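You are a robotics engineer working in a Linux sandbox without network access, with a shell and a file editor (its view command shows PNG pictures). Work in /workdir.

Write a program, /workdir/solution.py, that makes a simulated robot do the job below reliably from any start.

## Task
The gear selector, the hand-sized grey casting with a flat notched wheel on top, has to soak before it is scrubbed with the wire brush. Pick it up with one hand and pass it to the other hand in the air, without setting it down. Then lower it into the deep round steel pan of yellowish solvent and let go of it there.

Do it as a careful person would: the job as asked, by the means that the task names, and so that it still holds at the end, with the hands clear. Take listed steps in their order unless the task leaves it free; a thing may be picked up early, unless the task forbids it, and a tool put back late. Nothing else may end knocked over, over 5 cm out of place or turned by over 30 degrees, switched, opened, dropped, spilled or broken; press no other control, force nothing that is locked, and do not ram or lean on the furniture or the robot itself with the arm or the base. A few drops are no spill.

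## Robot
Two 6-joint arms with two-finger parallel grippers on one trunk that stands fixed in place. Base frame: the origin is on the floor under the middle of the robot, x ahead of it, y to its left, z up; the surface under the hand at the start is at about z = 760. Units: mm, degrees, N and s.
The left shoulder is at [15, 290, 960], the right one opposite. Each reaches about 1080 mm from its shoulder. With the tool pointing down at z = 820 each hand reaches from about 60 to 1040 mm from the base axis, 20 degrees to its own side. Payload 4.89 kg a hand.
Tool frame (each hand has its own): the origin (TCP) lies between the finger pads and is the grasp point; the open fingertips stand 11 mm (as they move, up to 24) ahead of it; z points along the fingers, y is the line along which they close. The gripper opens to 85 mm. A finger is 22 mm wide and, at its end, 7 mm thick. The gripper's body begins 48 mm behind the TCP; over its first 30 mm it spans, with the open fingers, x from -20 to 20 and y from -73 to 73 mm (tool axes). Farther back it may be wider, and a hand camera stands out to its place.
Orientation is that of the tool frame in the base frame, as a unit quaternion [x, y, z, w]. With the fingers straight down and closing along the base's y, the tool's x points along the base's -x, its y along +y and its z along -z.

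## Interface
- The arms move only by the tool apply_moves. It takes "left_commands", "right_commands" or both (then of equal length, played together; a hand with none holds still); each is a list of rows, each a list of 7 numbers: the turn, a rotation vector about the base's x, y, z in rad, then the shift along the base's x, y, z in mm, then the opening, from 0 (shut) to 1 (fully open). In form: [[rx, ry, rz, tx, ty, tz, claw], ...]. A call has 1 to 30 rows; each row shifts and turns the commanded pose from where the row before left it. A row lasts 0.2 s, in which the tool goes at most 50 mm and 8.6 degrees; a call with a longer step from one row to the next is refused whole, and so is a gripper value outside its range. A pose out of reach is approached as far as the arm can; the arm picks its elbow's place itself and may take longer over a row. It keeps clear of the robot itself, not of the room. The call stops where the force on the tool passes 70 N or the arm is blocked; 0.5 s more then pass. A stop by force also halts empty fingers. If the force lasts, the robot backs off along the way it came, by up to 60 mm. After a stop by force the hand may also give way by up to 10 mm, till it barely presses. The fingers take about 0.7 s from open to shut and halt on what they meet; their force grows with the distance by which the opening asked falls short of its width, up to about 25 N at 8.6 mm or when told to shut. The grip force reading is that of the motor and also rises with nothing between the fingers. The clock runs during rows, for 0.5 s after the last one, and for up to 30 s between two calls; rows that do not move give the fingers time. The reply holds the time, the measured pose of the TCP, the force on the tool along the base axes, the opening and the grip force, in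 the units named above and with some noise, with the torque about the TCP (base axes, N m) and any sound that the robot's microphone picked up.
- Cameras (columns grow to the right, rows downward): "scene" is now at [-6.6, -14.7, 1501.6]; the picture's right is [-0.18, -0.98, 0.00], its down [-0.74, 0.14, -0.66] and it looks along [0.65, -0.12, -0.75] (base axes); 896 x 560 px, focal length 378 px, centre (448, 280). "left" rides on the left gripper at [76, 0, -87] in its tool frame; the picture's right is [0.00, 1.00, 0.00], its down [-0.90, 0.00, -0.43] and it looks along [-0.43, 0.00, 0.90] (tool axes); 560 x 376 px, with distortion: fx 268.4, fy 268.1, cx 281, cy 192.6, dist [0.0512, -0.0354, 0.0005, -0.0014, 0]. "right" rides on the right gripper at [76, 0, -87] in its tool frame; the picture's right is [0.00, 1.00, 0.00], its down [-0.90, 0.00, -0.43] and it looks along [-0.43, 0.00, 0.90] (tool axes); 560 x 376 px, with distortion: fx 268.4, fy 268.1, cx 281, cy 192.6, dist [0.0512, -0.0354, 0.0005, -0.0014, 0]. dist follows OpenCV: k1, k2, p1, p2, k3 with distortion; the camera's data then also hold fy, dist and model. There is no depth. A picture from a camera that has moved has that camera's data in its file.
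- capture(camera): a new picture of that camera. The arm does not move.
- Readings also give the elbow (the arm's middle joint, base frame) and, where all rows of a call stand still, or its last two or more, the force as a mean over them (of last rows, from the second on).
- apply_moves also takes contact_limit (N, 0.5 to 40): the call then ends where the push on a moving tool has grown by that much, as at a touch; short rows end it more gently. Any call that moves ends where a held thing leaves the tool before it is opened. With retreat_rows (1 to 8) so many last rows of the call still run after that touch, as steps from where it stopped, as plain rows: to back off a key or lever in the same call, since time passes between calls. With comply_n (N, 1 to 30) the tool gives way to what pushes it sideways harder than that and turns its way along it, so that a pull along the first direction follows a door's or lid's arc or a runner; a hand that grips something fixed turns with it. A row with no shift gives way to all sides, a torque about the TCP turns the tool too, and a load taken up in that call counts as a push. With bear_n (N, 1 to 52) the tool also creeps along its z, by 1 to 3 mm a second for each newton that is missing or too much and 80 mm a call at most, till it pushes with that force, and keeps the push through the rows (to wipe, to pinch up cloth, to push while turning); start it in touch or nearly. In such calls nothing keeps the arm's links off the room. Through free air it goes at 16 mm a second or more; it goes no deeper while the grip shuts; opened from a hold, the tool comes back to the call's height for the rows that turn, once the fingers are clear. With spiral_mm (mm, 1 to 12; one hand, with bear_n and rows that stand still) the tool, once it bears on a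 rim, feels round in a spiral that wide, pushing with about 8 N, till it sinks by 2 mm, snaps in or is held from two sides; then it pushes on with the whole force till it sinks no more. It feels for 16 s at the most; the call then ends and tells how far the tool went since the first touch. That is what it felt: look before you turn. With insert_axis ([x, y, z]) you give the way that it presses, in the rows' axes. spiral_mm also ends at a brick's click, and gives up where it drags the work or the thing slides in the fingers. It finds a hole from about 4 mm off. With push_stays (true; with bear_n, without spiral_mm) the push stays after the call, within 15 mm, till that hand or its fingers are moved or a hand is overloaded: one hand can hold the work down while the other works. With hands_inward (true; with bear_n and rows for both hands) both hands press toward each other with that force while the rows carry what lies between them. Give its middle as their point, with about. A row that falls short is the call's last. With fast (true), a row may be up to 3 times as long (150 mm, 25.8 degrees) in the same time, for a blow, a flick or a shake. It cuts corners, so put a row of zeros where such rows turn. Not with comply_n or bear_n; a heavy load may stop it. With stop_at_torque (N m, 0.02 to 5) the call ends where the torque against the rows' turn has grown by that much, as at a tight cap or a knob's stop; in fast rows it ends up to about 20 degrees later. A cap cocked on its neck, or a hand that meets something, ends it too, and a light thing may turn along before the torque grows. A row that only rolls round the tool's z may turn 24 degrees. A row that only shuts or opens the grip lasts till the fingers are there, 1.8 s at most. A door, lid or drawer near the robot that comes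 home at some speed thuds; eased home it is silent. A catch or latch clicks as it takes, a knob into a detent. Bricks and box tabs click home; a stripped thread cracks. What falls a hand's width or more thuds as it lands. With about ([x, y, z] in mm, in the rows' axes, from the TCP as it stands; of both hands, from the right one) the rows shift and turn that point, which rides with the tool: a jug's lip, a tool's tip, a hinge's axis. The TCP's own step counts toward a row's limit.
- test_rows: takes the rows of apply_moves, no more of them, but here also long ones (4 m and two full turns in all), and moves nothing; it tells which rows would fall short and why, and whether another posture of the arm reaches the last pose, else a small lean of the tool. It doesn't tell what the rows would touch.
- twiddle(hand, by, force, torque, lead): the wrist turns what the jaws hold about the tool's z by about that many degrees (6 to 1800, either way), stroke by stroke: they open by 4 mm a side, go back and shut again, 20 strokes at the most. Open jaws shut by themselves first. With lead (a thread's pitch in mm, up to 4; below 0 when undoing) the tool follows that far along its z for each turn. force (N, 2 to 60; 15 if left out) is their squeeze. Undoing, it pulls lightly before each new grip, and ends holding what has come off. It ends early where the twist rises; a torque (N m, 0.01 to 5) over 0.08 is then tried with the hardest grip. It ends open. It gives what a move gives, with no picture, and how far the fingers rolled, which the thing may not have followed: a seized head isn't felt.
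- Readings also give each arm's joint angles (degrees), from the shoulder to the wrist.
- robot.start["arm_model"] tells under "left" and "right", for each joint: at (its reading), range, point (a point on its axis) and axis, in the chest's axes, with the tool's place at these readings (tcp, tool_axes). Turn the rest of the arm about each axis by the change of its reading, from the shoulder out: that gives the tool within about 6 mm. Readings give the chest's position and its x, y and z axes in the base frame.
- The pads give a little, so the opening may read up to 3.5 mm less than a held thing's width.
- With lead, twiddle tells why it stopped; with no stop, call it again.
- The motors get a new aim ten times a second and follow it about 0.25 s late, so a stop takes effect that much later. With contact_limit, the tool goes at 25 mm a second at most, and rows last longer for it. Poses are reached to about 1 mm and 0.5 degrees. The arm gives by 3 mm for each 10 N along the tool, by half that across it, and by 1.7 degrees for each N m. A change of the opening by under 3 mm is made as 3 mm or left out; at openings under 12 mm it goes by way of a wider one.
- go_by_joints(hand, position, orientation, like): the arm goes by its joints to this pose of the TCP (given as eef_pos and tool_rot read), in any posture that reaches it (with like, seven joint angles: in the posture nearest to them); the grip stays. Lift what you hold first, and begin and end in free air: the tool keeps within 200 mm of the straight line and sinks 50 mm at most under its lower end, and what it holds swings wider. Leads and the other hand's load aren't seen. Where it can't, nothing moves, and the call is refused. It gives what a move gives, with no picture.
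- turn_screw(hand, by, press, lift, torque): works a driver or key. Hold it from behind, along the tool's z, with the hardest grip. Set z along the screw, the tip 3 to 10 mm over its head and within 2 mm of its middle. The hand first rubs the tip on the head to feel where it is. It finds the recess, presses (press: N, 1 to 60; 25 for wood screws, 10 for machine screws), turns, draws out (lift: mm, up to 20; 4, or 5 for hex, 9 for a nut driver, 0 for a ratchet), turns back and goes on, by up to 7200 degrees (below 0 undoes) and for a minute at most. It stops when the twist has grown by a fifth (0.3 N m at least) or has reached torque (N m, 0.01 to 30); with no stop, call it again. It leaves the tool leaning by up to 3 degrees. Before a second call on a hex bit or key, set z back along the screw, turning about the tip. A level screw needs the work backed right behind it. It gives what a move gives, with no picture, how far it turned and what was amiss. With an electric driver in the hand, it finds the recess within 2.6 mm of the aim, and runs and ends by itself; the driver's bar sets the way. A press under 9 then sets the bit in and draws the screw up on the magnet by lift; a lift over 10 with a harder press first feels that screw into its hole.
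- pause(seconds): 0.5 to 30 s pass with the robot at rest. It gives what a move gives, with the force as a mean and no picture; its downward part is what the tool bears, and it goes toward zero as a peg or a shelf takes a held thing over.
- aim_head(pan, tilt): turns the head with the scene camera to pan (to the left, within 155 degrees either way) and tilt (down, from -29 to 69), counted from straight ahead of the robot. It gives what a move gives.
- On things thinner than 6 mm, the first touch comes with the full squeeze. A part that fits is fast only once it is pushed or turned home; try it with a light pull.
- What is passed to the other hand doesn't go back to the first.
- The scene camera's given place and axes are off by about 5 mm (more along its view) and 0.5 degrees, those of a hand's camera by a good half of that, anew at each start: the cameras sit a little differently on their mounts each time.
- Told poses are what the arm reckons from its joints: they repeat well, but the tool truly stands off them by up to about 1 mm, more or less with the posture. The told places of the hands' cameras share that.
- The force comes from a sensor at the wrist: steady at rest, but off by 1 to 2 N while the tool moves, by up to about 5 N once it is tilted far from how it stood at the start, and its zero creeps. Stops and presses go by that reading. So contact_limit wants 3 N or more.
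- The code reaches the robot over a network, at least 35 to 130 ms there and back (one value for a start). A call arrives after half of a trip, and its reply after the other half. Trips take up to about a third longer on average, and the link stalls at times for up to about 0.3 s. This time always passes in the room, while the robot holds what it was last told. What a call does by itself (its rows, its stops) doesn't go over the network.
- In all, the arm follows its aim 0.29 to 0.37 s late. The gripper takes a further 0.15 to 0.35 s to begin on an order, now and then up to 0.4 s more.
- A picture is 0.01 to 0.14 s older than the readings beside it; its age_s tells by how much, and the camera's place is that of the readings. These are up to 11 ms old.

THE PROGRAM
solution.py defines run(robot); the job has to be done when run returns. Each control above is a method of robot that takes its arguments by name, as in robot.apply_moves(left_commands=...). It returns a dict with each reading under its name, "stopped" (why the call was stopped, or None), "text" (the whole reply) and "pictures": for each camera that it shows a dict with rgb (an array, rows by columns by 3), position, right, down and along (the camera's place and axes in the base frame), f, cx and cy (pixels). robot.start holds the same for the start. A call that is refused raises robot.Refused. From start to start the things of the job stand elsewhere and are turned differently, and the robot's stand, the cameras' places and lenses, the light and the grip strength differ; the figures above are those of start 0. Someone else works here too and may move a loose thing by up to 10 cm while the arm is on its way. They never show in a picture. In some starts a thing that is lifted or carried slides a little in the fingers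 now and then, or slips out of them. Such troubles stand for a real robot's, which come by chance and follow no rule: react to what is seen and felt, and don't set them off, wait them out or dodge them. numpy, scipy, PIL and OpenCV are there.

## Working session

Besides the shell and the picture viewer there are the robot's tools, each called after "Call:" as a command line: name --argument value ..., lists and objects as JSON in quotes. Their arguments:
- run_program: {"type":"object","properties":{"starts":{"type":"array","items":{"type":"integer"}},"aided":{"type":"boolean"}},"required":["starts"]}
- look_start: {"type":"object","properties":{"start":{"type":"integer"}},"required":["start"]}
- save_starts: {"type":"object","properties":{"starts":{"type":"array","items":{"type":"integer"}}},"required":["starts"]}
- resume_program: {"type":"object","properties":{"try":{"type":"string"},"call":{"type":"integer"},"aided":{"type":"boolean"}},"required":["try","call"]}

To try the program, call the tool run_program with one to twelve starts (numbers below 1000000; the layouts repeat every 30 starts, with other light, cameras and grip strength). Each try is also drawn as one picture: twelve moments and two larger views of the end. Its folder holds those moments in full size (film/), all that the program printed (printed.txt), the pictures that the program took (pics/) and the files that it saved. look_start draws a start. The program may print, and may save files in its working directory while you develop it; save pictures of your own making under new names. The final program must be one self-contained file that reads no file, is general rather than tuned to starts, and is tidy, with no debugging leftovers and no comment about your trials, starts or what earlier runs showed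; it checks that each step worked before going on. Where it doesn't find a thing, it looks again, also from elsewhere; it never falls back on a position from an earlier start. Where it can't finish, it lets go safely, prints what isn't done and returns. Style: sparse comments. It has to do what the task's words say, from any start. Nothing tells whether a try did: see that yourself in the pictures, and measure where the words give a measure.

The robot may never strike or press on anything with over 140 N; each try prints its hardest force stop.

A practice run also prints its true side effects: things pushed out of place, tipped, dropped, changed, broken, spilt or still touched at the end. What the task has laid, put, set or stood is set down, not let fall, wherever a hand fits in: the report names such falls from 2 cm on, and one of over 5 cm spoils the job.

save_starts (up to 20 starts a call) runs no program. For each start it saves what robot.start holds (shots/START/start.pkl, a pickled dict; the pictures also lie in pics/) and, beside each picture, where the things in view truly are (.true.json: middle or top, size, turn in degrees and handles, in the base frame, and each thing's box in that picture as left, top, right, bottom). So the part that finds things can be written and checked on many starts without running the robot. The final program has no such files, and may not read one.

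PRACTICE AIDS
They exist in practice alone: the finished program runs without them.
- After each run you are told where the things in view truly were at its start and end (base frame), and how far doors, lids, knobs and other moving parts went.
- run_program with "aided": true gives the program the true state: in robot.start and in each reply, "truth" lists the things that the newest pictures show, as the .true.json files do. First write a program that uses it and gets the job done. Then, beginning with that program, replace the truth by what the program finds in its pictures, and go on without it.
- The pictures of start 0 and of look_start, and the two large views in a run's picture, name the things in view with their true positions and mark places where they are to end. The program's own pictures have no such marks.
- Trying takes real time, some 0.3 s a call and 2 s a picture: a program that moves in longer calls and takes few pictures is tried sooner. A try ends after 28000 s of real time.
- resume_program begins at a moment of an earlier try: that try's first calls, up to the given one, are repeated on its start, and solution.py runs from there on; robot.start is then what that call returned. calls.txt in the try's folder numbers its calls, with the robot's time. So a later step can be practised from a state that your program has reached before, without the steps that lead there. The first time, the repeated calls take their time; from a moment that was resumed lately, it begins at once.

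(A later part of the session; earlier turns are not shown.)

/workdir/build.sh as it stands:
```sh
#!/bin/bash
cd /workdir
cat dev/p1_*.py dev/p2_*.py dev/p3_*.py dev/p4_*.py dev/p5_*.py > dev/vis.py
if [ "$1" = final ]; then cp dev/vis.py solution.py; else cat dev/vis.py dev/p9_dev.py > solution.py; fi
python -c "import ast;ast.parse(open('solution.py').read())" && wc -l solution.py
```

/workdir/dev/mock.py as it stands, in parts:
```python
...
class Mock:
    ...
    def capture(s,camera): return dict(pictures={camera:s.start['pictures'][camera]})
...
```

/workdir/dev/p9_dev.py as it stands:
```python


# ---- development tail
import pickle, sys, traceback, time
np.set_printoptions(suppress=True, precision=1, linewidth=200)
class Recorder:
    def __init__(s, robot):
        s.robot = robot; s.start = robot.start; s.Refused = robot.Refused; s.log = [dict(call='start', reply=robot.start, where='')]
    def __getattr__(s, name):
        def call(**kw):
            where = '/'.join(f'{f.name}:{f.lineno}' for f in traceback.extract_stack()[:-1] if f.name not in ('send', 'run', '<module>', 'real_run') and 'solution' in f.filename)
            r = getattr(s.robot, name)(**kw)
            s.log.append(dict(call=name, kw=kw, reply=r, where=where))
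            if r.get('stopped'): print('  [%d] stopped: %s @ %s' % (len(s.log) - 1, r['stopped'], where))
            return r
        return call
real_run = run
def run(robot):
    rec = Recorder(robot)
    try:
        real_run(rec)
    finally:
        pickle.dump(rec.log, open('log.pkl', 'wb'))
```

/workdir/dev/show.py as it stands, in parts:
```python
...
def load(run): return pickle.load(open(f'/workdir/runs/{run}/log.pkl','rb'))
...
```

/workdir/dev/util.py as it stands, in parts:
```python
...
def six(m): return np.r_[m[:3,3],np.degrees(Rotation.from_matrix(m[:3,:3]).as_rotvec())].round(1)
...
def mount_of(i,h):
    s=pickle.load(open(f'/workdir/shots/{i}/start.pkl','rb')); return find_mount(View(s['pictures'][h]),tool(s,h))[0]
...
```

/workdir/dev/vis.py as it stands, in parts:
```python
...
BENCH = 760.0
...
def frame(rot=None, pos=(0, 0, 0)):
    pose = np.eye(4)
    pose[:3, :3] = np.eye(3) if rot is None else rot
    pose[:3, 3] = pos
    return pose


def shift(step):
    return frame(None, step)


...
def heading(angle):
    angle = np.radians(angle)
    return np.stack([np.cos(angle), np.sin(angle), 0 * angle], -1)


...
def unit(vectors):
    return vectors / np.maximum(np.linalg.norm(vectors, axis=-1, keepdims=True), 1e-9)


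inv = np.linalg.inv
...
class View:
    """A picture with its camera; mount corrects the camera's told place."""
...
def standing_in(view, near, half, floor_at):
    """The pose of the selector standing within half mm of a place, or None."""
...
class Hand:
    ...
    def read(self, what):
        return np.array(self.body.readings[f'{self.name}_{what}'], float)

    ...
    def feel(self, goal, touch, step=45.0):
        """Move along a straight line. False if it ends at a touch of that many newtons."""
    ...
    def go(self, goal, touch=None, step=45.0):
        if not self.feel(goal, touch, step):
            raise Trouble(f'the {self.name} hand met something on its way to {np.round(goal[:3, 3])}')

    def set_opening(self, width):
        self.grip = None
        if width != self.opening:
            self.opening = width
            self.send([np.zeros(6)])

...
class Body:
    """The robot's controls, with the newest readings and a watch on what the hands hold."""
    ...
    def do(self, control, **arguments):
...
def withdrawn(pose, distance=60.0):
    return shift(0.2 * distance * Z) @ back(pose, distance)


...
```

```bash
cd /workdir; python dev/show.py 010_start22 | cut -c1-210; python dev/show.py 010_start12 30 50| cut -c1-210;  python - <<'E'
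import sys;sys.path.insert(0,'/workdir/dev')
from show import *
for r,ks in (('010_start9',(35,36,37)),('010_start0',(47,48))):
    L=load(r)
    for k in ks: print(r,k,L[k]['where'],L[k]['reply'].get('text'),'\n')
E
```

```text
  0   0.0 start                                     
  1   0.0 capture tempt:860/find_pan:746/picture:608 scene
  2   2.5 apply_m verlook:742/go:555/feel:547/do:597 r [ 643. -224. 1080.] w85.1 F[-0.3, 0.3, 0.7]
  3   0.0 capture /overlook:743/view:572/picture:608 right
  4   4.7 apply_m 40/rest:733/go:555/feel:547/do:597 r [ 528. -313. 1126.] w85.1 F[0.2, 0.3, -0.3]
  5   9.4 apply_m verlook:742/go:555/feel:547/do:597 l [ 780.  150. 1080.] w85.1 F[0.1, 0.5, 0.6]
  6   0.0 capture /overlook:743/view:572/picture:608 left part [1050.  196.  760.] tilt 0
  7  16.9 apply_m 63/pick:768/go:555/feel:547/do:597 l [ 956.  259. 1050.] w85.1 F[-1.4, -1.1, 1.2]
  8  23.5 apply_m tempt:863/pick:770/feel:547/do:597 l [1006.  268.  911.] w85.1 F[-0.4, 0.2, 1.6]
  9   0.0 capture :863/pick:773/view:572/picture:608 left part [1050.  196.  760.] tilt 0
 10  27.7 apply_m tempt:863/pick:770/feel:547/do:597 l [1035.  222.  846.] w85.1 F[-0.7, -0.5, 1.3]
 11   0.0 capture :863/pick:773/view:572/picture:608 left part [1050.  196.  760.] tilt 0
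 12  30.3 apply_m tempt:863/pick:770/feel:547/do:597 l [1044.  198.  812.] w85.1 F[-0.1, -0.3, 1.8]
 13  31.5 apply_m 7/seize:566/set_opening:562/do:597 l [1044.  199.  813.] w77.5 F[-0.2, 1.6, 3.6]
 14  33.4 apply_m 63/pick:779/go:555/feel:547/do:597 l [1044.  198.  836.] w76.8 F[-1.2, -1.6, -2.8]
 15   0.0 capture heck_grip:785/view:572/picture:608 left part [1049.  192.  783.] tilt 1 l: [ 6.2  3.1 53.5] z[-0.59 -0.25 -0.77]
 16  37.5 apply_m 63/pick:781/go:555/feel:547/do:597 l [1020.  204.  914.] w76.8 F[-0.8, -1.0, -3.0]
 17  40.5 apply_m present:797/go:555/feel:547/do:597 l [824. 165. 914.] w76.8 F[-0.8, -0.1, -3.1]
 18  43.5 apply_m present:801/go:555/feel:547/do:597 l [746. 185. 914.] w66.5 F[0.1, -0.8, 0.3]
 19  44.9 apply_m recover:873/set_opening:562/do:597 l [746. 185. 914.] w85.1 F[-0.3, -0.7, 0.6]
 20  48.4 apply_m recover:874/feel:547/do:597        l [745. 230. 968.] w85.1 F[-0.2, -0.6, 1.0]
 21  50.4 apply_m 75/rest:732/go:555/feel:547/do:597 l [ 745.  230. 1000.] w85.1 F[-0.1, -0.5, 0.4]
 22  55.0 apply_m 75/rest:733/go:555/feel:547/do:597 l [ 415.  577. 1097.] w85.1 F[0.7, -0.4, -0.5]
 23  59.5 apply_m verlook:742/go:555/feel:547/do:597 l [ 766.  178. 1080.] w85.1 F[-0.2, 0.2, 0.0]
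 24   0.0 capture /overlook:743/view:572/picture:608 left part [829. 127. 760.] tilt 0
 25  63.8 apply_m 63/pick:768/go:555/feel:547/do:597 l [ 782.  130. 1050.] w85.1 F[-0.2, 0.0, 0.0]
 26  69.4 apply_m tempt:863/pick:770/feel:547/do:597 l [831. 137. 937.] w85.1 F[-0.3, -0.1, 0.6]
 27   0.0 capture :863/pick:773/view:572/picture:608 left part [829. 127. 760.] tilt 0
 28  73.7 apply_m tempt:863/pick:770/feel:547/do:597 l [829. 131. 852.] w85.1 F[0.2, -0.4, 0.5]
 29   0.0 capture :863/pick:773/view:572/picture:608 left part [829. 127. 760.] tilt 0
 30  76.3 apply_m tempt:863/pick:770/feel:547/do:597 l [828. 128. 808.] w85.1 F[0.2, 0.1, 0.8]
 31  77.6 apply_m 7/seize:566/set_opening:562/do:597 l [828. 128. 808.] w76.4 F[-0.3, 0.3, 1.6]
 32  79.4 apply_m 63/pick:779/go:555/feel:547/do:597 l [829. 127. 833.] w66.5 F[-0.2, 0.0, 1.9]
 33  80.7 apply_m recover:873/set_opening:562/do:597 l [828. 127. 833.] w85.1 F[-0.5, -0.2, 0.2]
 34  84.1 apply_m recover:874/feel:547/do:597        l [830. 134. 903.] w85.1 F[0.5, -0.4, -0.2]
 35  88.7 apply_m 75/rest:732/go:555/feel:547/do:597 l [ 830.  133. 1000.] w85.1 F[-0.1, 0.4, 0.1]
 36  93.8 apply_m 75/rest:733/go:555/feel:547/do:597 l [ 415.  577. 1097.] w85.1 F[0.3, -0.1, 0.0]
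 37  98.8 apply_m verlook:742/go:555/feel:547/do:597 l [ 782.  135. 1080.] w85.1 F[0.1, 0.6, 0.0]
 38   0.0 capture /overlook:743/view:572/picture:608 left part [830. 124. 760.] tilt 0
 39 103.0 apply_m 63/pick:768/go:555/feel:547/do:597 l [ 781.  127. 1050.] w85.1 F[0.1, 0.5, 0.7]
 40 108.7 apply_m tempt:863/pick:770/feel:547/do:597 l [831. 134. 937.] w85.1 F[-0.4, 0.1, 0.4]
 41   0.0 capture :863/pick:773/view:572/picture:608 left part [830. 124. 760.] tilt 0
 42 112.9 apply_m tempt:863/pick:770/feel:547/do:597 l [831. 127. 852.] w85.1 F[0.3, 1.0, 0.5]
 43   0.0 capture :863/pick:773/view:572/picture:608 left part [830. 124. 760.] tilt 0
 44 115.6 apply_m tempt:863/pick:770/feel:547/do:597 l [829. 124. 807.] w85.1 F[0.2, -0.3, 0.4]
 45 116.8 apply_m 7/seize:566/set_opening:562/do:597 l [829. 124. 807.] w76.4 F[0.4, -1.4, 0.5]
 46 118.7 apply_m 63/pick:779/go:555/feel:547/do:597 l [830. 124. 833.] w76.4 F[0.1, -0.4, -5.0]
 47   0.0 capture heck_grip:785/view:572/picture:608 left part [830. 124. 785.] tilt 0 l: [-0.5  0.3 47.7] z[-0.09 -0.01 -1.  ]
 48 122.6 apply_m 63/pick:781/go:555/feel:547/do:597 l [829. 124. 908.] w76.4 F[-0.3, 0.4, -4.2]
 49 124.7 apply_m present:797/go:555/feel:547/do:597 l [730. 108. 908.] w76.4 F[0.5, 0.5, -3.5]
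 50 130.3 apply_m present:801/go:555/feel:547/do:597 l [646. 141. 909.] w76.4 F[0.8, -0.4, -3.9]
 51 133.2 apply_m present:802/go:555/feel:547/do:597 l [670. 157. 921.] w76.4 F[0.6, 0.8, -4.3]
 52 134.5 apply_m nd_over:807/set_opening:562/do:597 r [ 528. -313. 1126.] w70.4 F[0.0, -0.1, 0.4]
 53 138.3 apply_m nd_over:808/go:555/feel:547/do:597 r [ 533.   72. 1080.] w70.4 F[1.0, -4.6, 0.3]
 54 140.0 apply_m nd_over:809/go:555/feel:547/do:597 r [579. 104. 977.] w70.4 F[0.5, -4.1, 0.3]
 55   0.0 capture heck_grip:785/view:572/picture:608 left part [641. 139. 880.] tilt 39 l: [ 0.2  0.3 52.5] z[-0.06 -0.02 -1.  ]
 56 142.3 apply_m nd_over:815/go:555/feel:547/do:597 r [597. 120. 954.] w69.9 F[1.0, -4.6, -0.1]
 57 145.2 apply_m :865/hand_over:816/feel:547/do:597 r [632. 143. 919.] w70.4 F[0.8, -4.5, 0.0]
 58 146.7 apply_m 6/seize:566/set_opening:562/do:597 r [632. 143. 919.] w54.7 F[0.1, -5.0, 0.7]
 59 148.0 apply_m nd_over:822/set_opening:562/do:597 l [670. 157. 921.] w85.1 F[0.3, 0.3, -0.4]
 60 150.5 apply_m nd_over:824/go:555/feel:547/do:597 l [696. 171. 955.] w85.1 F[0.9, 0.6, -0.9]
 61   0.0 capture heck_grip:785/view:572/picture:608 left part [641. 139. 880.] tilt 40 r: [-22.1 -19.8  26.4] z[0.5  0.86 0.02]
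 62 152.1 apply_m nd_over:826/go:555/feel:547/do:597 l [ 740.  194. 1011.] w85.1 F[0.7, 0.3, -0.4]
 63 156.4 apply_m 27/rest:733/go:555/feel:547/do:597 l [ 414.  577. 1098.] w85.1 F[-0.5, -0.6, -0.3]
 64 163.2 apply_m 6/hover:833/go:555/feel:547/do:597 r [ 591. -228.  964.] w55.2 F[-0.2, 3.5, -4.6]
 65 164.1 apply_m 6/hover:833/go:555/feel:547/do:597 r [ 590. -228.  964.] w55.2 F[0.0, 3.8, -4.4]
 66   0.0 capture past_load:579/view:572/picture:608 right part [ 594. -221.  924.] tilt 45 r: [-21.8 -21.1  27.4] z[0.52 0.86 0.02]
 67 169.4 apply_m t:866/set_down:843/feel:547/do:597 r [ 592. -228.  849.] w55.2 F[-0.6, 3.5, -3.8]
 68 172.4 apply_m t:866/set_down:844/feel:547/do:597 r [ 590. -228.  829.] w55.2 F[0.1, 4.0, -2.9]
 69 173.7 apply_m et_down:850/set_opening:562/do:597 r [ 590. -229.  830.] w69.9 F[-0.9, 3.3, 0.4]
 70 177.2 apply_m et_down:851/go:555/feel:547/do:597 r [ 627. -250.  883.] w69.7 F[-0.9, 3.5, -0.8]
 71 182.2 apply_m et_down:852/go:555/feel:547/do:597 r [ 627. -250.  993.] w69.7 F[-0.4, 3.6, -0.7]
 72 183.6 apply_m verlook:741/set_opening:562/do:597 r [ 627. -250.  993.] w85.1 F[0.0, 3.7, -0.4]
 73 187.5 apply_m verlook:742/go:555/feel:547/do:597 r [ 630. -222. 1040.] w85.1 F[-0.5, 0.9, 0.0]
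 74   0.0 capture /overlook:743/view:572/picture:608 right part [ 578. -219.  798.] tilt 84
 30  59.6 apply_m nd_over:826/go:555/feel:547/do:597 l [ 738.  148. 1012.] w85.1 F[-0.4, 0.1, 0.3]
 31  66.2 apply_m 27/rest:733/go:555/feel:547/do:597 l [ 553.  118. 1125.] w85.1 F[0.5, 0.2, -0.4]
 32  67.5 apply_m 27/rest:733/go:555/feel:547/do:597 l [ 548.  117. 1128.] w85.1 F[0.4, 0.0, -0.7]
 33  73.4 apply_m 6/hover:833/go:555/feel:547/do:597 r [ 609. -302.  965.] w54.7 F[-1.3, 0.4, -4.0]
 34   0.0 capture past_load:579/view:572/picture:608 right part [ 614. -293.  925.] tilt 43 r: [-23.7 -19.8  28.3] z[0.51 0.86 0.01]
 35  78.7 apply_m t:866/set_down:843/feel:547/do:597 r [ 609. -302.  849.] w54.7 F[-1.2, -0.4, -4.4]
 36  81.7 apply_m t:866/set_down:844/feel:547/do:597 r [ 608. -301.  829.] w54.7 F[-1.6, 0.3, -2.9]
 37  83.0 apply_m et_down:850/set_opening:562/do:597 r [ 608. -302.  829.] w69.7 F[-1.6, -0.5, -0.1]
 38  86.3 apply_m et_down:851/go:555/feel:547/do:597 r [ 639. -334.  881.] w69.7 F[-1.5, 0.2, -0.5]
 39  91.4 apply_m et_down:852/go:555/feel:547/do:597 r [ 639. -334.  991.] w69.7 F[-1.4, -0.2, -1.3]
 40  92.6 apply_m verlook:741/set_opening:562/do:597 r [ 639. -334.  991.] w85.1 F[-1.5, -0.3, -0.9]
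 41  96.1 apply_m verlook:742/go:555/feel:547/do:597 r [ 657. -295. 1040.] w85.1 F[-0.2, -0.3, -0.3]
 42   0.0 capture /overlook:743/view:572/picture:608 right part [ 601. -292.  798.] tilt 85
010_start9 35 attempt:866/hover:833/go:555/feel:547/do:597 clock: 87.2
left_eef_pos: [522.2, 204.0, 1070.9]
left_tool_rot: [0.002, 1.0, 0.003, 0.001]
left_wrist_force: [-0.1, 0.3, -0.1]
left_torque: [-0.05, -0.02, 0.0]
left_width: 85.2
left_finger_force: 0.1
left_joint angles: [10.0, 0.9, 0.0, 99.7, 100.7, 90.3, 9.8]
left_elbow: [64.9, 412.1, 1384.9]
right_eef_pos: [530.1, 62.6, 944.8]
right_tool_rot: [-0.253, 0.873, -0.4, 0.121]
right_wrist_force: [-0.7, -0.3, -4.7]
right_torque: [0.07, -0.11, 0.16]
right_width: 54.9
right_finger_force: 31.3
right_joint angles: [49.4, 39.3, 0.0, 74.1, 95.3, 136.8, 24.9]
right_elbow: [230.0, -211.1, 1288.8]
right hand out of reach, approached as far as the arm can: row 20 (row 20: the arm would meet the other arm; short by 9.0 mm and 5.0 degrees)
right joints allow a turn about the tool's z of: [150.0, -200.0]
chest position: [-0.0, 0.1, 959.9]
chest axes: [[1.0, 0.0, -0.0001], [0.0, 1.0, 0.0], [0.0001, 0.0, 1.0]]
head pan, tilt: [16.3, 59.5] 

010_start9 36 attempt:866/hover:833/go:555/feel:547/do:597 clock: 88.2
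left_eef_pos: [522.2, 204.0, 1070.9]
left_tool_rot: [0.002, 1.0, 0.003, 0.001]
left_wrist_force: [0.3, 0.5, -0.2]
left_torque: [-0.07, 0.05, 0.0]
left_width: 85.2
left_finger_force: 0.0
left_joint angles: [10.0, 0.9, 0.0, 99.7, 100.7, 90.3, 9.8]
left_elbow: [64.9, 412.1, 1384.9]
right_eef_pos: [530.1, 62.7, 944.8]
right_tool_rot: [-0.253, 0.873, -0.4, 0.121]
right_wrist_force: [-0.6, -1.1, -5.0]
right_torque: [0.13, -0.15, 0.22]
right_width: 54.9
right_finger_force: 31.0
right_joint angles: [49.4, 39.3, 0.0, 74.0, 95.2, 136.8, 24.9]
right_elbow: [230.0, -211.1, 1288.8]
right hand out of reach, approached as far as the arm can: row 1 (row 1: the arm would meet the other arm; short by 6.0 mm and 3.0 degrees)
right joints allow a turn about the tool's z of: [150.0, -200.0]
chest position: [-0.0, 0.1, 959.9]
chest axes: [[1.0, 0.0, -0.0001], [0.0, 1.0, 0.0], [0.0001, 0.0, 1.0]]
head pan, tilt: [16.3, 59.5] 

010_start9 37 attempt:866/hover:833/go:555/feel:547/do:597 clock: 89.5
left_eef_pos: [522.2, 204.0, 1070.9]
left_tool_rot: [0.002, 1.0, 0.003, 0.001]
left_wrist_force: [0.2, 0.6, -0.3]
left_torque: [-0.09, 0.03, 0.0]
left_width: 85.2
left_finger_force: 0.0
left_joint angles: [10.0, 0.9, 0.0, 99.7, 100.7, 90.3, 9.8]
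left_elbow: [64.9, 412.1, 1384.9]
right_eef_pos: [530.1, 62.7, 944.8]
right_tool_rot: [-0.253, 0.873, -0.4, 0.121]
right_wrist_force: [-0.5, -0.8, -5.2]
right_torque: [0.09, -0.14, 0.21]
right_width: 54.9
right_finger_force: 30.8
right_joint angles: [49.4, 39.3, 0.0, 74.0, 95.2, 136.8, 24.9]
right_elbow: [230.0, -211.1, 1288.8]
right hand out of reach, approached as far as the arm can: row 2 (row 2: the arm would meet the other arm; short by 3.0 mm and 2.0 degrees)
right joints allow a turn about the tool's z of: [150.0, -200.0]
chest position: [-0.0, 0.1, 959.9]
chest axes: [[1.0, 0.0, -0.0001], [0.0, 1.0, 0.0], [0.0001, 0.0, 1.0]]
head pan, tilt: [16.3, 59.5] 

010_start0 47 attempt:865/hand_over:827/rest:733/go:555/feel:547/do:597 clock: 104.3
left_eef_pos: [549.9, 109.0, 1066.5]
left_tool_rot: [0.0, 1.0, 0.004, 0.003]
left_wrist_force: [-0.3, 1.0, 0.0]
left_torque: [-0.13, -0.05, -0.01]
left_width: 85.2
left_finger_force: 0.0
left_joint angles: [19.3, 10.7, 0.0, 89.5, 100.3, 90.6, 19.3]
left_elbow: [132.0, 387.0, 1378.0]
right_eef_pos: [572.5, 150.7, 917.8]
right_tool_rot: [0.733, -0.527, 0.243, -0.353]
right_wrist_force: [-0.5, -0.3, 2.0]
right_torque: [0.15, 0.3, -0.06]
right_width: 55.2
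right_finger_force: 24.5
right_joint angles: [43.8, 39.0, 0.0, 99.6, 186.9, 108.5, -73.1]
right_elbow: [247.8, -230.1, 1290.0]
left joints allow a turn about the tool's z of: [190.0, -150.0]
chest position: [0.1, -0.1, 960.1]
chest axes: [[1.0, 0.0, -0.0001], [0.0, 1.0, 0.0], [0.0001, 0.0, 1.0]]
head pan, tilt: [-10.5, 48.4] 

010_start0 48 attempt:866/hover:833/go:555/feel:547/do:597 clock: 109.5
left_eef_pos: [549.9, 108.9, 1066.5]
left_tool_rot: [0.0, 1.0, 0.004, 0.003]
left_wrist_force: [-0.4, 0.8, 0.0]
left_torque: [-0.09, -0.07, -0.01]
left_width: 85.2
left_finger_force: 0.1
left_joint angles: [19.3, 10.7, 0.0, 89.5, 100.3, 90.6, 19.3]
left_elbow: [132.0, 387.0, 1378.0]
right_eef_pos: [568.5, 39.0, 933.3]
right_tool_rot: [-0.314, 0.851, -0.395, 0.149]
right_wrist_force: [-0.3, -4.2, -2.3]
right_torque: [0.71, 0.17, 0.35]
right_width: 54.8
right_finger_force: 24.4
right_joint angles: [46.3, 37.9, 0.0, 81.9, 113.4, 139.6, 8.9]
right_elbow: [236.0, -225.9, 1295.0]
right hand out of reach, approached as far as the arm can: row 22 (row 22: the arm would meet the other arm; short by 9.0 mm and 6.0 degrees)
right joints allow a turn about the tool's z of: [160.0, -180.0]
chest position: [0.0, -0.1, 960.1]
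chest axes: [[1.0, 0.0, 0.0], [0.0, 1.0, 0.0001], [0.0, -0.0001, 1.0]]
head pan, tilt: [-10.5, 48.4] 
```

```bash
cd /workdir; cat runs/010_start12/calls.txt | sed -n 30,40p | cut -c1-200; cat > dev/xhead.py <<'E'

# ---- experiment helpers
import pickle, time
np.set_printoptions(suppress=True, precision=1, linewidth=200)
def thing(t,name):
    for o in t or []:
        if o['name']==name: return o
def true_pose(t):
    w=thing(t,'selector wheel');g=thing(t,'gear selector')
    if w is None or g is None: return None
    z=unit(np.array(w['axis'],float))
    x=heading(g['yaw']*1.);x[2]=-(x@z)/z[2];x=unit(x)
    return frame(np.c_[x,np.cross(z,x),z],np.array(w['pivot'])-50*z)
E
cat > dev/mkx.sh <<'E'
#!/bin/bash
cd /workdir; ./build.sh >/dev/null; cat dev/vis.py dev/xhead.py $1 > solution.py; python -c "import ast;ast.parse(open('solution.py').read())"
E
chmod +x dev/mkx.sh
python - <<'E'
import pickle
s=pickle.load(open('/workdir/shots/12/start.pkl','rb'));open('/workdir/dev/arm_model.txt','w').write(repr(s['arm_model']))
E
cat > /tmp/x1.py <<E
MODEL=$(cat dev/arm_model.txt)
E
cat >> /tmp/x1.py <<'E'
class Wrap:
    def __init__(s,r):
        s.r=r;s.start=dict(r.start);s.start.setdefault('arm_model',MODEL);s.Refused=r.Refused
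        s.start['pictures']={c:r.capture(camera=c)['pictures'][c] for c in('left','right')}
    def __getattr__(s,n): return getattr(s.r,n)
def run(robot):
    b=Body(Wrap(robot));h=b.hands[1]
    def tell(s):
        r=robot.capture(camera='right');T=true_pose(r['truth']);G=inv(T)@h.pose
        print(s,'tilt %.1f'%np.degrees(np.arccos(T[2,2])),'up in part',(100*T[2,:3]).round(),'origin',T[:3,3],'G',G[:3,3],'F',h.read('wrist_force'),thing(r['truth'],'parts wash pan')['centre'])
    tell('down')
    h.opening=44
    h.set_opening(70);tell('open')
    b.do('pause',seconds=1.0);tell('wait')
    p=h.pose
    for d in range(8,61,8):
        h.go(withdrawn(p,d),touch=12.);tell(d)
E
dev/mkx.sh /tmp/x1.py
```

```text
30 59.6 s apply_moves
31 66.2 s apply_moves
32 67.5 s apply_moves
33 73.4 s apply_moves
34 73.4 s capture
35 78.7 s apply_moves
36 81.7 s apply_moves
37 83.0 s apply_moves
38 86.3 s apply_moves
39 91.4 s apply_moves
40 92.6 s apply_moves
```

Call:
resume_program --try "010_start12" --call 36 --aided true

```text
start 12: the program ran to its end; ended at 93 s after 21 calls; force stops 0; side effects: none; picture: runs/011_start12/film.png
truly, at the start (base frame, mm): gear selector middle [834.0, 94.0, 788.0], turned -154.0 degrees; parts wash pan middle [626.0, -295.0, 798.0], turned 175.0 degrees; wire brush middle [844.0, -364.0, 775.0], turned 68.0 degrees; selector wheel middle [832.0, 100.0, 807.0], turned to 0.0 degrees (shut -36.0, open 36.0)
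truly, at the end (base frame, mm): gear selector middle [576.0, -279.0, 799.0], turned 69.0 degrees; parts wash pan middle [626.0, -295.0, 798.0], turned 175.0 degrees; selector wheel middle [559.0, -274.0, 807.0], turned to 0.0 degrees (shut -36.0, open 36.0); lever roller middle [541.0, -310.0, 800.0], turned to 0.3 degrees (shut 0.0, open 360.0); roller lever middle [536.0, -309.0, 785.0], turned to 0.1 degrees (shut 0.0, open 18.0); wire brush middle [844.0, -364.0, 775.0], turned 68.0 degrees; domed hub cap middle [983.0, -196.0, 798.0], turned -90.0 degrees; flywheel side crankcase middle [961.0, -134.0, 789.0], turned -90.0 degrees; steel strap middle [1058.0, -203.0, 819.0], turned -45.0 degrees
truly, parts that move: selector wheel turns from -36 (shut) to 36 (open) degrees: 0 at the start, 0 to 0 on the way, 0 at the end; roller lever turns from 0 (shut) to 18 (open) degrees: 0.1 at the start, 0.1 to 0.1 on the way, 0.1 at the end; lever roller turns from 0 (shut) to 360 (open) degrees: 0.2 at the start, 0.2 to 0.4 on the way, 0.3 at the end
down tilt 42.5 up in part [-34. -59.  74.] origin [ 613.4 -292.4  789.2] G [-23.3 -20.   27.7] F [-1.6  0.3 -2.9] [626.0, -295.0, 798.0]
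open tilt 43.7 up in part [-20. -66.  72.] origin [ 610.1 -295.1  787.9] G [-15.2 -26.9  28.2] F [-1.4 -0.5  0.2] [626.0, -295.0, 798.0]
wait tilt 43.7 up in part [-20. -66.  72.] origin [ 610.1 -295.1  787.9] G [-15.2 -26.9  28.2] F [-1.7 -0.8  0. ] [626.0, -295.0, 798.0]
8 tilt 50.2 up in part [-17. -75.  64.] origin [ 607.5 -294.5  790. ] G [-15.8 -39.2  21.2] F [-1.5 -0.1 -0.1] [626.0, -295.0, 798.0]
16 tilt 83.7 up in part [ 14. -98.  11.] origin [ 601.7 -290.1  797.5] G [ -7.8 -49.4 -15.6] F [-1.5 -0.9 -0.3] [626.0, -295.0, 798.0]
24 tilt 83.7 up in part [ 14. -98.  11.] origin [ 601.7 -290.1  797.5] G [ -7.4 -57.5 -20. ] F [-1.4 -0.3 -1.2] [626.0, -295.0, 798.0]
32 tilt 83.7 up in part [ 14. -98.  11.] origin [ 601.7 -290.1  797.5] G [ -9.8 -64.4 -24.8] F [-1.3  0.1 -0.6] [626.0, -295.0, 798.0]
40 tilt 83.7 up in part [ 14. -98.  11.] origin [ 601.7 -290.1  797.5] G [-11.3 -72.1 -29.6] F [-1.4  0.  -0.7] [626.0, -295.0, 798.0]
48 tilt 83.7 up in part [ 14. -98.  11.] origin [ 601.7 -290.1  797.5] G [-12.2 -80.4 -33.7] F [-1.7  0.1 -0.3] [626.0, -295.0, 798.0]
56 tilt 83.7 up in part [ 14. -98.  11.] origin [ 601.7 -290.1  797.5] G [-14.  -87.9 -38.7] F [-1.7 -0.6 -0.4] [626.0, -295.0, 798.0]
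```

```bash
cd /workdir; python - <<'E'
s=open('/tmp/x1.py').read()
a=s.index("    h.set_opening(70)")
s=s[:a]+'''    p=h.pose
    h.set_opening(63);tell('ajar')
    print(h.feel(shift(-14*Z)@p,8.));tell('lowered')
    h.set_opening(85);tell('open')
    p=shift(-2*Z)@p
    h.go(p,touch=12.);tell('raised')
    for d in range(10,71,10):
        h.go(withdrawn(p,d),touch=12.);tell(d)
'''
open('/tmp/x1.py','w').write(s)
E
dev/mkx.sh /tmp/x1.py
```

```text
(no output)
```

Call:
resume_program --try "010_start12" --call 36 --aided true

```text
start 12: the program ran to its end; ended at 95 s after 25 calls; force stops 0; side effects: none; picture: runs/012_start12/film.png
truly, at the start (base frame, mm): gear selector middle [834.0, 94.0, 788.0], turned -154.0 degrees; parts wash pan middle [626.0, -295.0, 798.0], turned 175.0 degrees; wire brush middle [844.0, -364.0, 775.0], turned 68.0 degrees; selector wheel middle [832.0, 100.0, 807.0], turned to 0.0 degrees (shut -36.0, open 36.0)
truly, at the end (base frame, mm): gear selector middle [612.0, -296.0, 792.0], turned 69.0 degrees; parts wash pan middle [626.0, -295.0, 798.0], turned 175.0 degrees; lever roller middle [599.0, -335.0, 815.0], turned to 0.3 degrees (shut 0.0, open 360.0); selector wheel middle [617.0, -298.0, 811.0], turned to 0.0 degrees (shut -36.0, open 36.0); roller lever middle [584.0, -331.0, 818.0], turned to 0.1 degrees (shut 0.0, open 18.0); wire brush middle [844.0, -364.0, 775.0], turned 68.0 degrees; domed hub cap middle [983.0, -196.0, 798.0], turned -90.0 degrees; flywheel side crankcase middle [961.0, -134.0, 789.0], turned -90.0 degrees; steel strap middle [1058.0, -203.0, 819.0], turned -45.0 degrees
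truly, parts that move: selector wheel turns from -36 (shut) to 36 (open) degrees: 0 at the start, 0 to 0 on the way, 0 at the end; lever roller turns from 0 (shut) to 360 (open) degrees: 0.2 at the start, 0.2 to 0.3 on the way, 0.3 at the end; roller lever turns from 0 (shut) to 18 (open) degrees: 0.1 at the start, 0.1 to 0.1 on the way, 0.1 at the end
down tilt 42.5 up in part [-34. -59.  74.] origin [ 613.4 -292.4  789.2] G [-23.3 -20.   27.7] F [-1.6  0.3 -2.9] [626.0, -295.0, 798.0]
ajar tilt 43.8 up in part [-20. -66.  72.] origin [ 610.6 -295.5  787.9] G [-14.9 -26.4  28.7] F [-1.5 -0.5  0.2] [626.0, -295.0, 798.0]
False
lowered tilt 34.9 up in part [-14. -55.  82.] origin [ 613.  -297.5  784. ] G [-10.7 -17.3  29.8] F [-1.7 -0.7 -0.3] [626.0, -295.0, 798.0]
open tilt 25.0 up in part [-11. -41.  91.] origin [ 615.4 -301.   778.7] G [ -7.9 -10.3  39. ] F [-0.9 -1.  -1.2] [626.0, -295.0, 798.0]
raised tilt 31.1 up in part [-12. -50.  86.] origin [ 614.4 -300.4  781.2] G [ -9.2 -18.   41.9] F [-1.1 -0.2 -0.6] [626.0, -295.0, 798.0]
10 tilt 1.8 up in part [ -3.   0. 100.] origin [ 615.5 -299.5  765. ] G [-9.4 -1.1 69.9] F [-1.3 -0.1 -0.6] [626.0, -295.0, 798.0]
20 tilt 0.0 up in part [ -0.   0. 100.] origin [ 613. -298.  764.] G [-11.6  -9.3  81.4] F [-1.1 -0.6 -2.2] [626.0, -295.0, 798.0]
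30 tilt 0.0 up in part [ -0.   0. 100.] origin [ 613. -298.  764.] G [-14.  -17.9  89.1] F [-1.4  0.2 -0.6] [626.0, -295.0, 798.0]
40 tilt 0.0 up in part [ -0.   0. 100.] origin [ 613. -298.  764.] G [-17.2 -23.4  97.4] F [-1.8  0.3 -1.3] [626.0, -295.0, 798.0]
50 tilt 0.0 up in part [ -0.   0. 100.] origin [ 613. -298.  764.] G [-20.6 -30.2 107.1] F [-1.5 -0.5 -1.2] [626.0, -295.0, 798.0]
60 tilt 0.0 up in part [ -0.   0. 100.] origin [ 613. -298.  764.] G [-23.5 -37.5 114.9] F [-1.3 -0.4 -0.6] [626.0, -295.0, 798.0]
70 tilt 0.0 up in part [ -0.   0. 100.] origin [ 613. -298.  764.] G [-25.6 -44.  123.9] F [-1.9  0.2 -1.1] [626.0, -295.0, 798.0]
```

```bash
cd /workdir; python - <<'E'
import sys;sys.path.insert(0,'/workdir/dev')
from show import *
L=load('010_start22')
for k in (10,12): print(k,L[k]['reply'].get('text'),'\n')
print(np.sum(L[12]['kw']['left_commands'],0))
m=mount_of(22,'left')
for k in (6,9,11):
    v=View(L[k]['reply']['pictures']['left'],m);T=true_pose(L[k]['reply']['truth'])
    p=standing_in(v,T[:3,3],130,lambda p:BENCH);print(k,six(T),None if p is None else six(p))
s=L[0]['reply']
for h in ('left','right'):
    a=s['arm_model'][h];print(h,np.round(a['at']),np.round(np.array(a['point'])+s['chest position']),np.round(a['axis'],2),s[h+'_elbow'],s[h+'_eef_pos'])
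L=load('010_start1');print(L[89]['reply']['text'])
E
```

```text
10 clock: 27.7
left_eef_pos: [1035.1, 221.9, 846.2]
left_tool_rot: [0.813, -0.471, 0.296, 0.173]
left_wrist_force: [-0.7, -0.5, 1.3]
left_torque: [0.23, 0.06, 0.06]
left_width: 85.1
left_finger_force: 0.1
left_joint angles: [-4.6, 75.1, 0.0, 25.3, 120.0, 54.3, 121.6]
left_elbow: [470.0, 446.1, 1069.0]
right_eef_pos: [527.6, -313.2, 1126.2]
right_tool_rot: [0.0, 1.0, -0.002, -0.001]
right_wrist_force: [-0.2, -0.4, 0.3]
right_torque: [0.05, -0.04, -0.01]
right_width: 85.1
right_finger_force: 0.1
right_joint angles: [-3.2, -4.1, 0.0, 96.4, 92.2, 90.3, -3.2]
right_elbow: [29.9, -411.0, 1384.0]
left joints allow a turn about the tool's z of: [290.0, -50.0]
chest position: [-0.2, 0.1, 960.1]
chest axes: [[1.0, 0.0, 0.0], [0.0, 1.0, 0.0], [0.0, 0.0, 1.0]]
head pan, tilt: [-17.0, 53.3] 

12 clock: 30.3
left_eef_pos: [1044.0, 198.1, 811.5]
left_tool_rot: [0.811, -0.475, 0.294, 0.174]
left_wrist_force: [-0.1, -0.3, 1.8]
left_torque: [0.25, 0.15, -0.01]
left_width: 85.1
left_finger_force: 0.1
left_joint angles: [-3.0, 82.1, 0.0, 16.3, 118.6, 54.7, 122.7]
left_elbow: [480.9, 434.9, 1018.9]
right_eef_pos: [527.5, -313.2, 1126.2]
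right_tool_rot: [0.0, 1.0, -0.002, -0.001]
right_wrist_force: [-0.5, -0.2, 0.2]
right_torque: [0.03, -0.07, -0.01]
right_width: 85.1
right_finger_force: 0.1
right_joint angles: [-3.2, -4.1, 0.0, 96.4, 92.2, 90.3, -3.2]
right_elbow: [29.9, -411.0, 1384.0]
left joints allow a turn about the tool's z of: [290.0, -50.0]
chest position: [-0.2, 0.1, 960.1]
chest axes: [[1.0, 0.0, 0.0], [0.0, 1.0, 0.0], [0.0, 0.0, 1.0]]
head pan, tilt: [-17.0, 53.3] 

[  0.00244157  -0.00141288  -0.00438826   9.31097545 -24.124532   -34.55037292   3.        ]
6 [1050.  196.  760.    0.    0.   95.] [1049.3  195.1  760.1   -0.    -0.    95.5]
9 [1050.  196.  760.    0.    0.   95.] [1049.9  196.2  760.4   -0.     0.    94.6]
11 [1050.  196.  760.    0.    0.   95.] [1049.7  195.8  760.5   -0.     0.    94.5]
left [-44. -17.   0. 111.  94.  90. -44.] [[  60.  420.  960.]
 [ 156.  321.  960.]
 [ 156.  321.  960.]
 [ -27.  327. 1366.]
 [ 254.  598. 1340.]
 [ 343.  507. 1340.]
 [ 414.  577. 1240.]] [[ 0.    0.   -1.  ]
 [-0.7   0.72  0.  ]
 [ 0.    0.    0.  ]
 [-0.7   0.72  0.  ]
 [ 0.7  -0.72  0.  ]
 [ 0.72  0.7  -0.  ]
 [ 0.   -0.    1.  ]] [-27.2, 327.1, 1366.0] [414.8, 576.7, 1097.3]
right [-3. -4.  0. 96. 92. 90. -3.] [[  60. -420.  960.]
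 [  68. -282.  960.]
 [  68. -282.  960.]
 [  30. -411. 1384.]
 [ 421. -434. 1369.]
 [ 428. -307. 1369.]
 [ 528. -313. 1268.]] [[ 0.    0.    1.  ]
 [ 0.06  1.    0.  ]
 [ 0.    0.    0.  ]
 [ 0.06  1.    0.  ]
 [-0.06 -1.    0.  ]
 [-1.    0.06  0.  ]
 [-0.   -0.   -1.  ]] [30.1, -411.0, 1384.1] [527.8, -312.9, 1126.4]
clock: 256.1
left_eef_pos: [561.9, 107.0, 1121.7]
left_tool_rot: [-0.004, 1.0, -0.031, -0.004]
left_wrist_force: [-0.1, 4.8, 0.5]
left_torque: [-0.29, -0.02, -0.06]
left_width: 85.2
left_finger_force: 0.0
left_joint angles: [17.6, 10.6, 0.0, 81.6, 92.8, 86.6, 18.1]
left_elbow: [132.0, 389.9, 1378.0]
right_eef_pos: [530.1, -21.8, 1069.1]
right_tool_rot: [0.006, 0.998, 0.05, -0.047]
right_wrist_force: [1.0, -3.1, 0.3]
right_torque: [0.18, 0.08, -0.09]
right_width: 85.2
right_finger_force: 0.1
right_joint angles: [24.6, 15.6, 0.0, 82.6, 95.7, 82.5, 25.1]
right_elbow: [160.9, -366.0, 1369.0]
right hand out of reach, approached as far as the arm can: row 12 (row 12: the arm would meet the other arm; short by 14.0 mm and 0.0 degrees)
right joints allow a turn about the tool's z of: [150.0, -200.0]
chest position: [0.9, 0.8, 960.0]
chest axes: [[1.0, 0.0004, -0.0009], [-0.0004, 1.0, -0.001], [0.0009, 0.001, 1.0]]
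head pan, tilt: [-22.4, 40.7]
stops so far: 1, the hardest at 89 N
stopped in row 13 (left hand): the force on the tool passed its limit at 89 N (the readings are from after the stop) (hand on the other arm); the commanded pose is now the measured one
```

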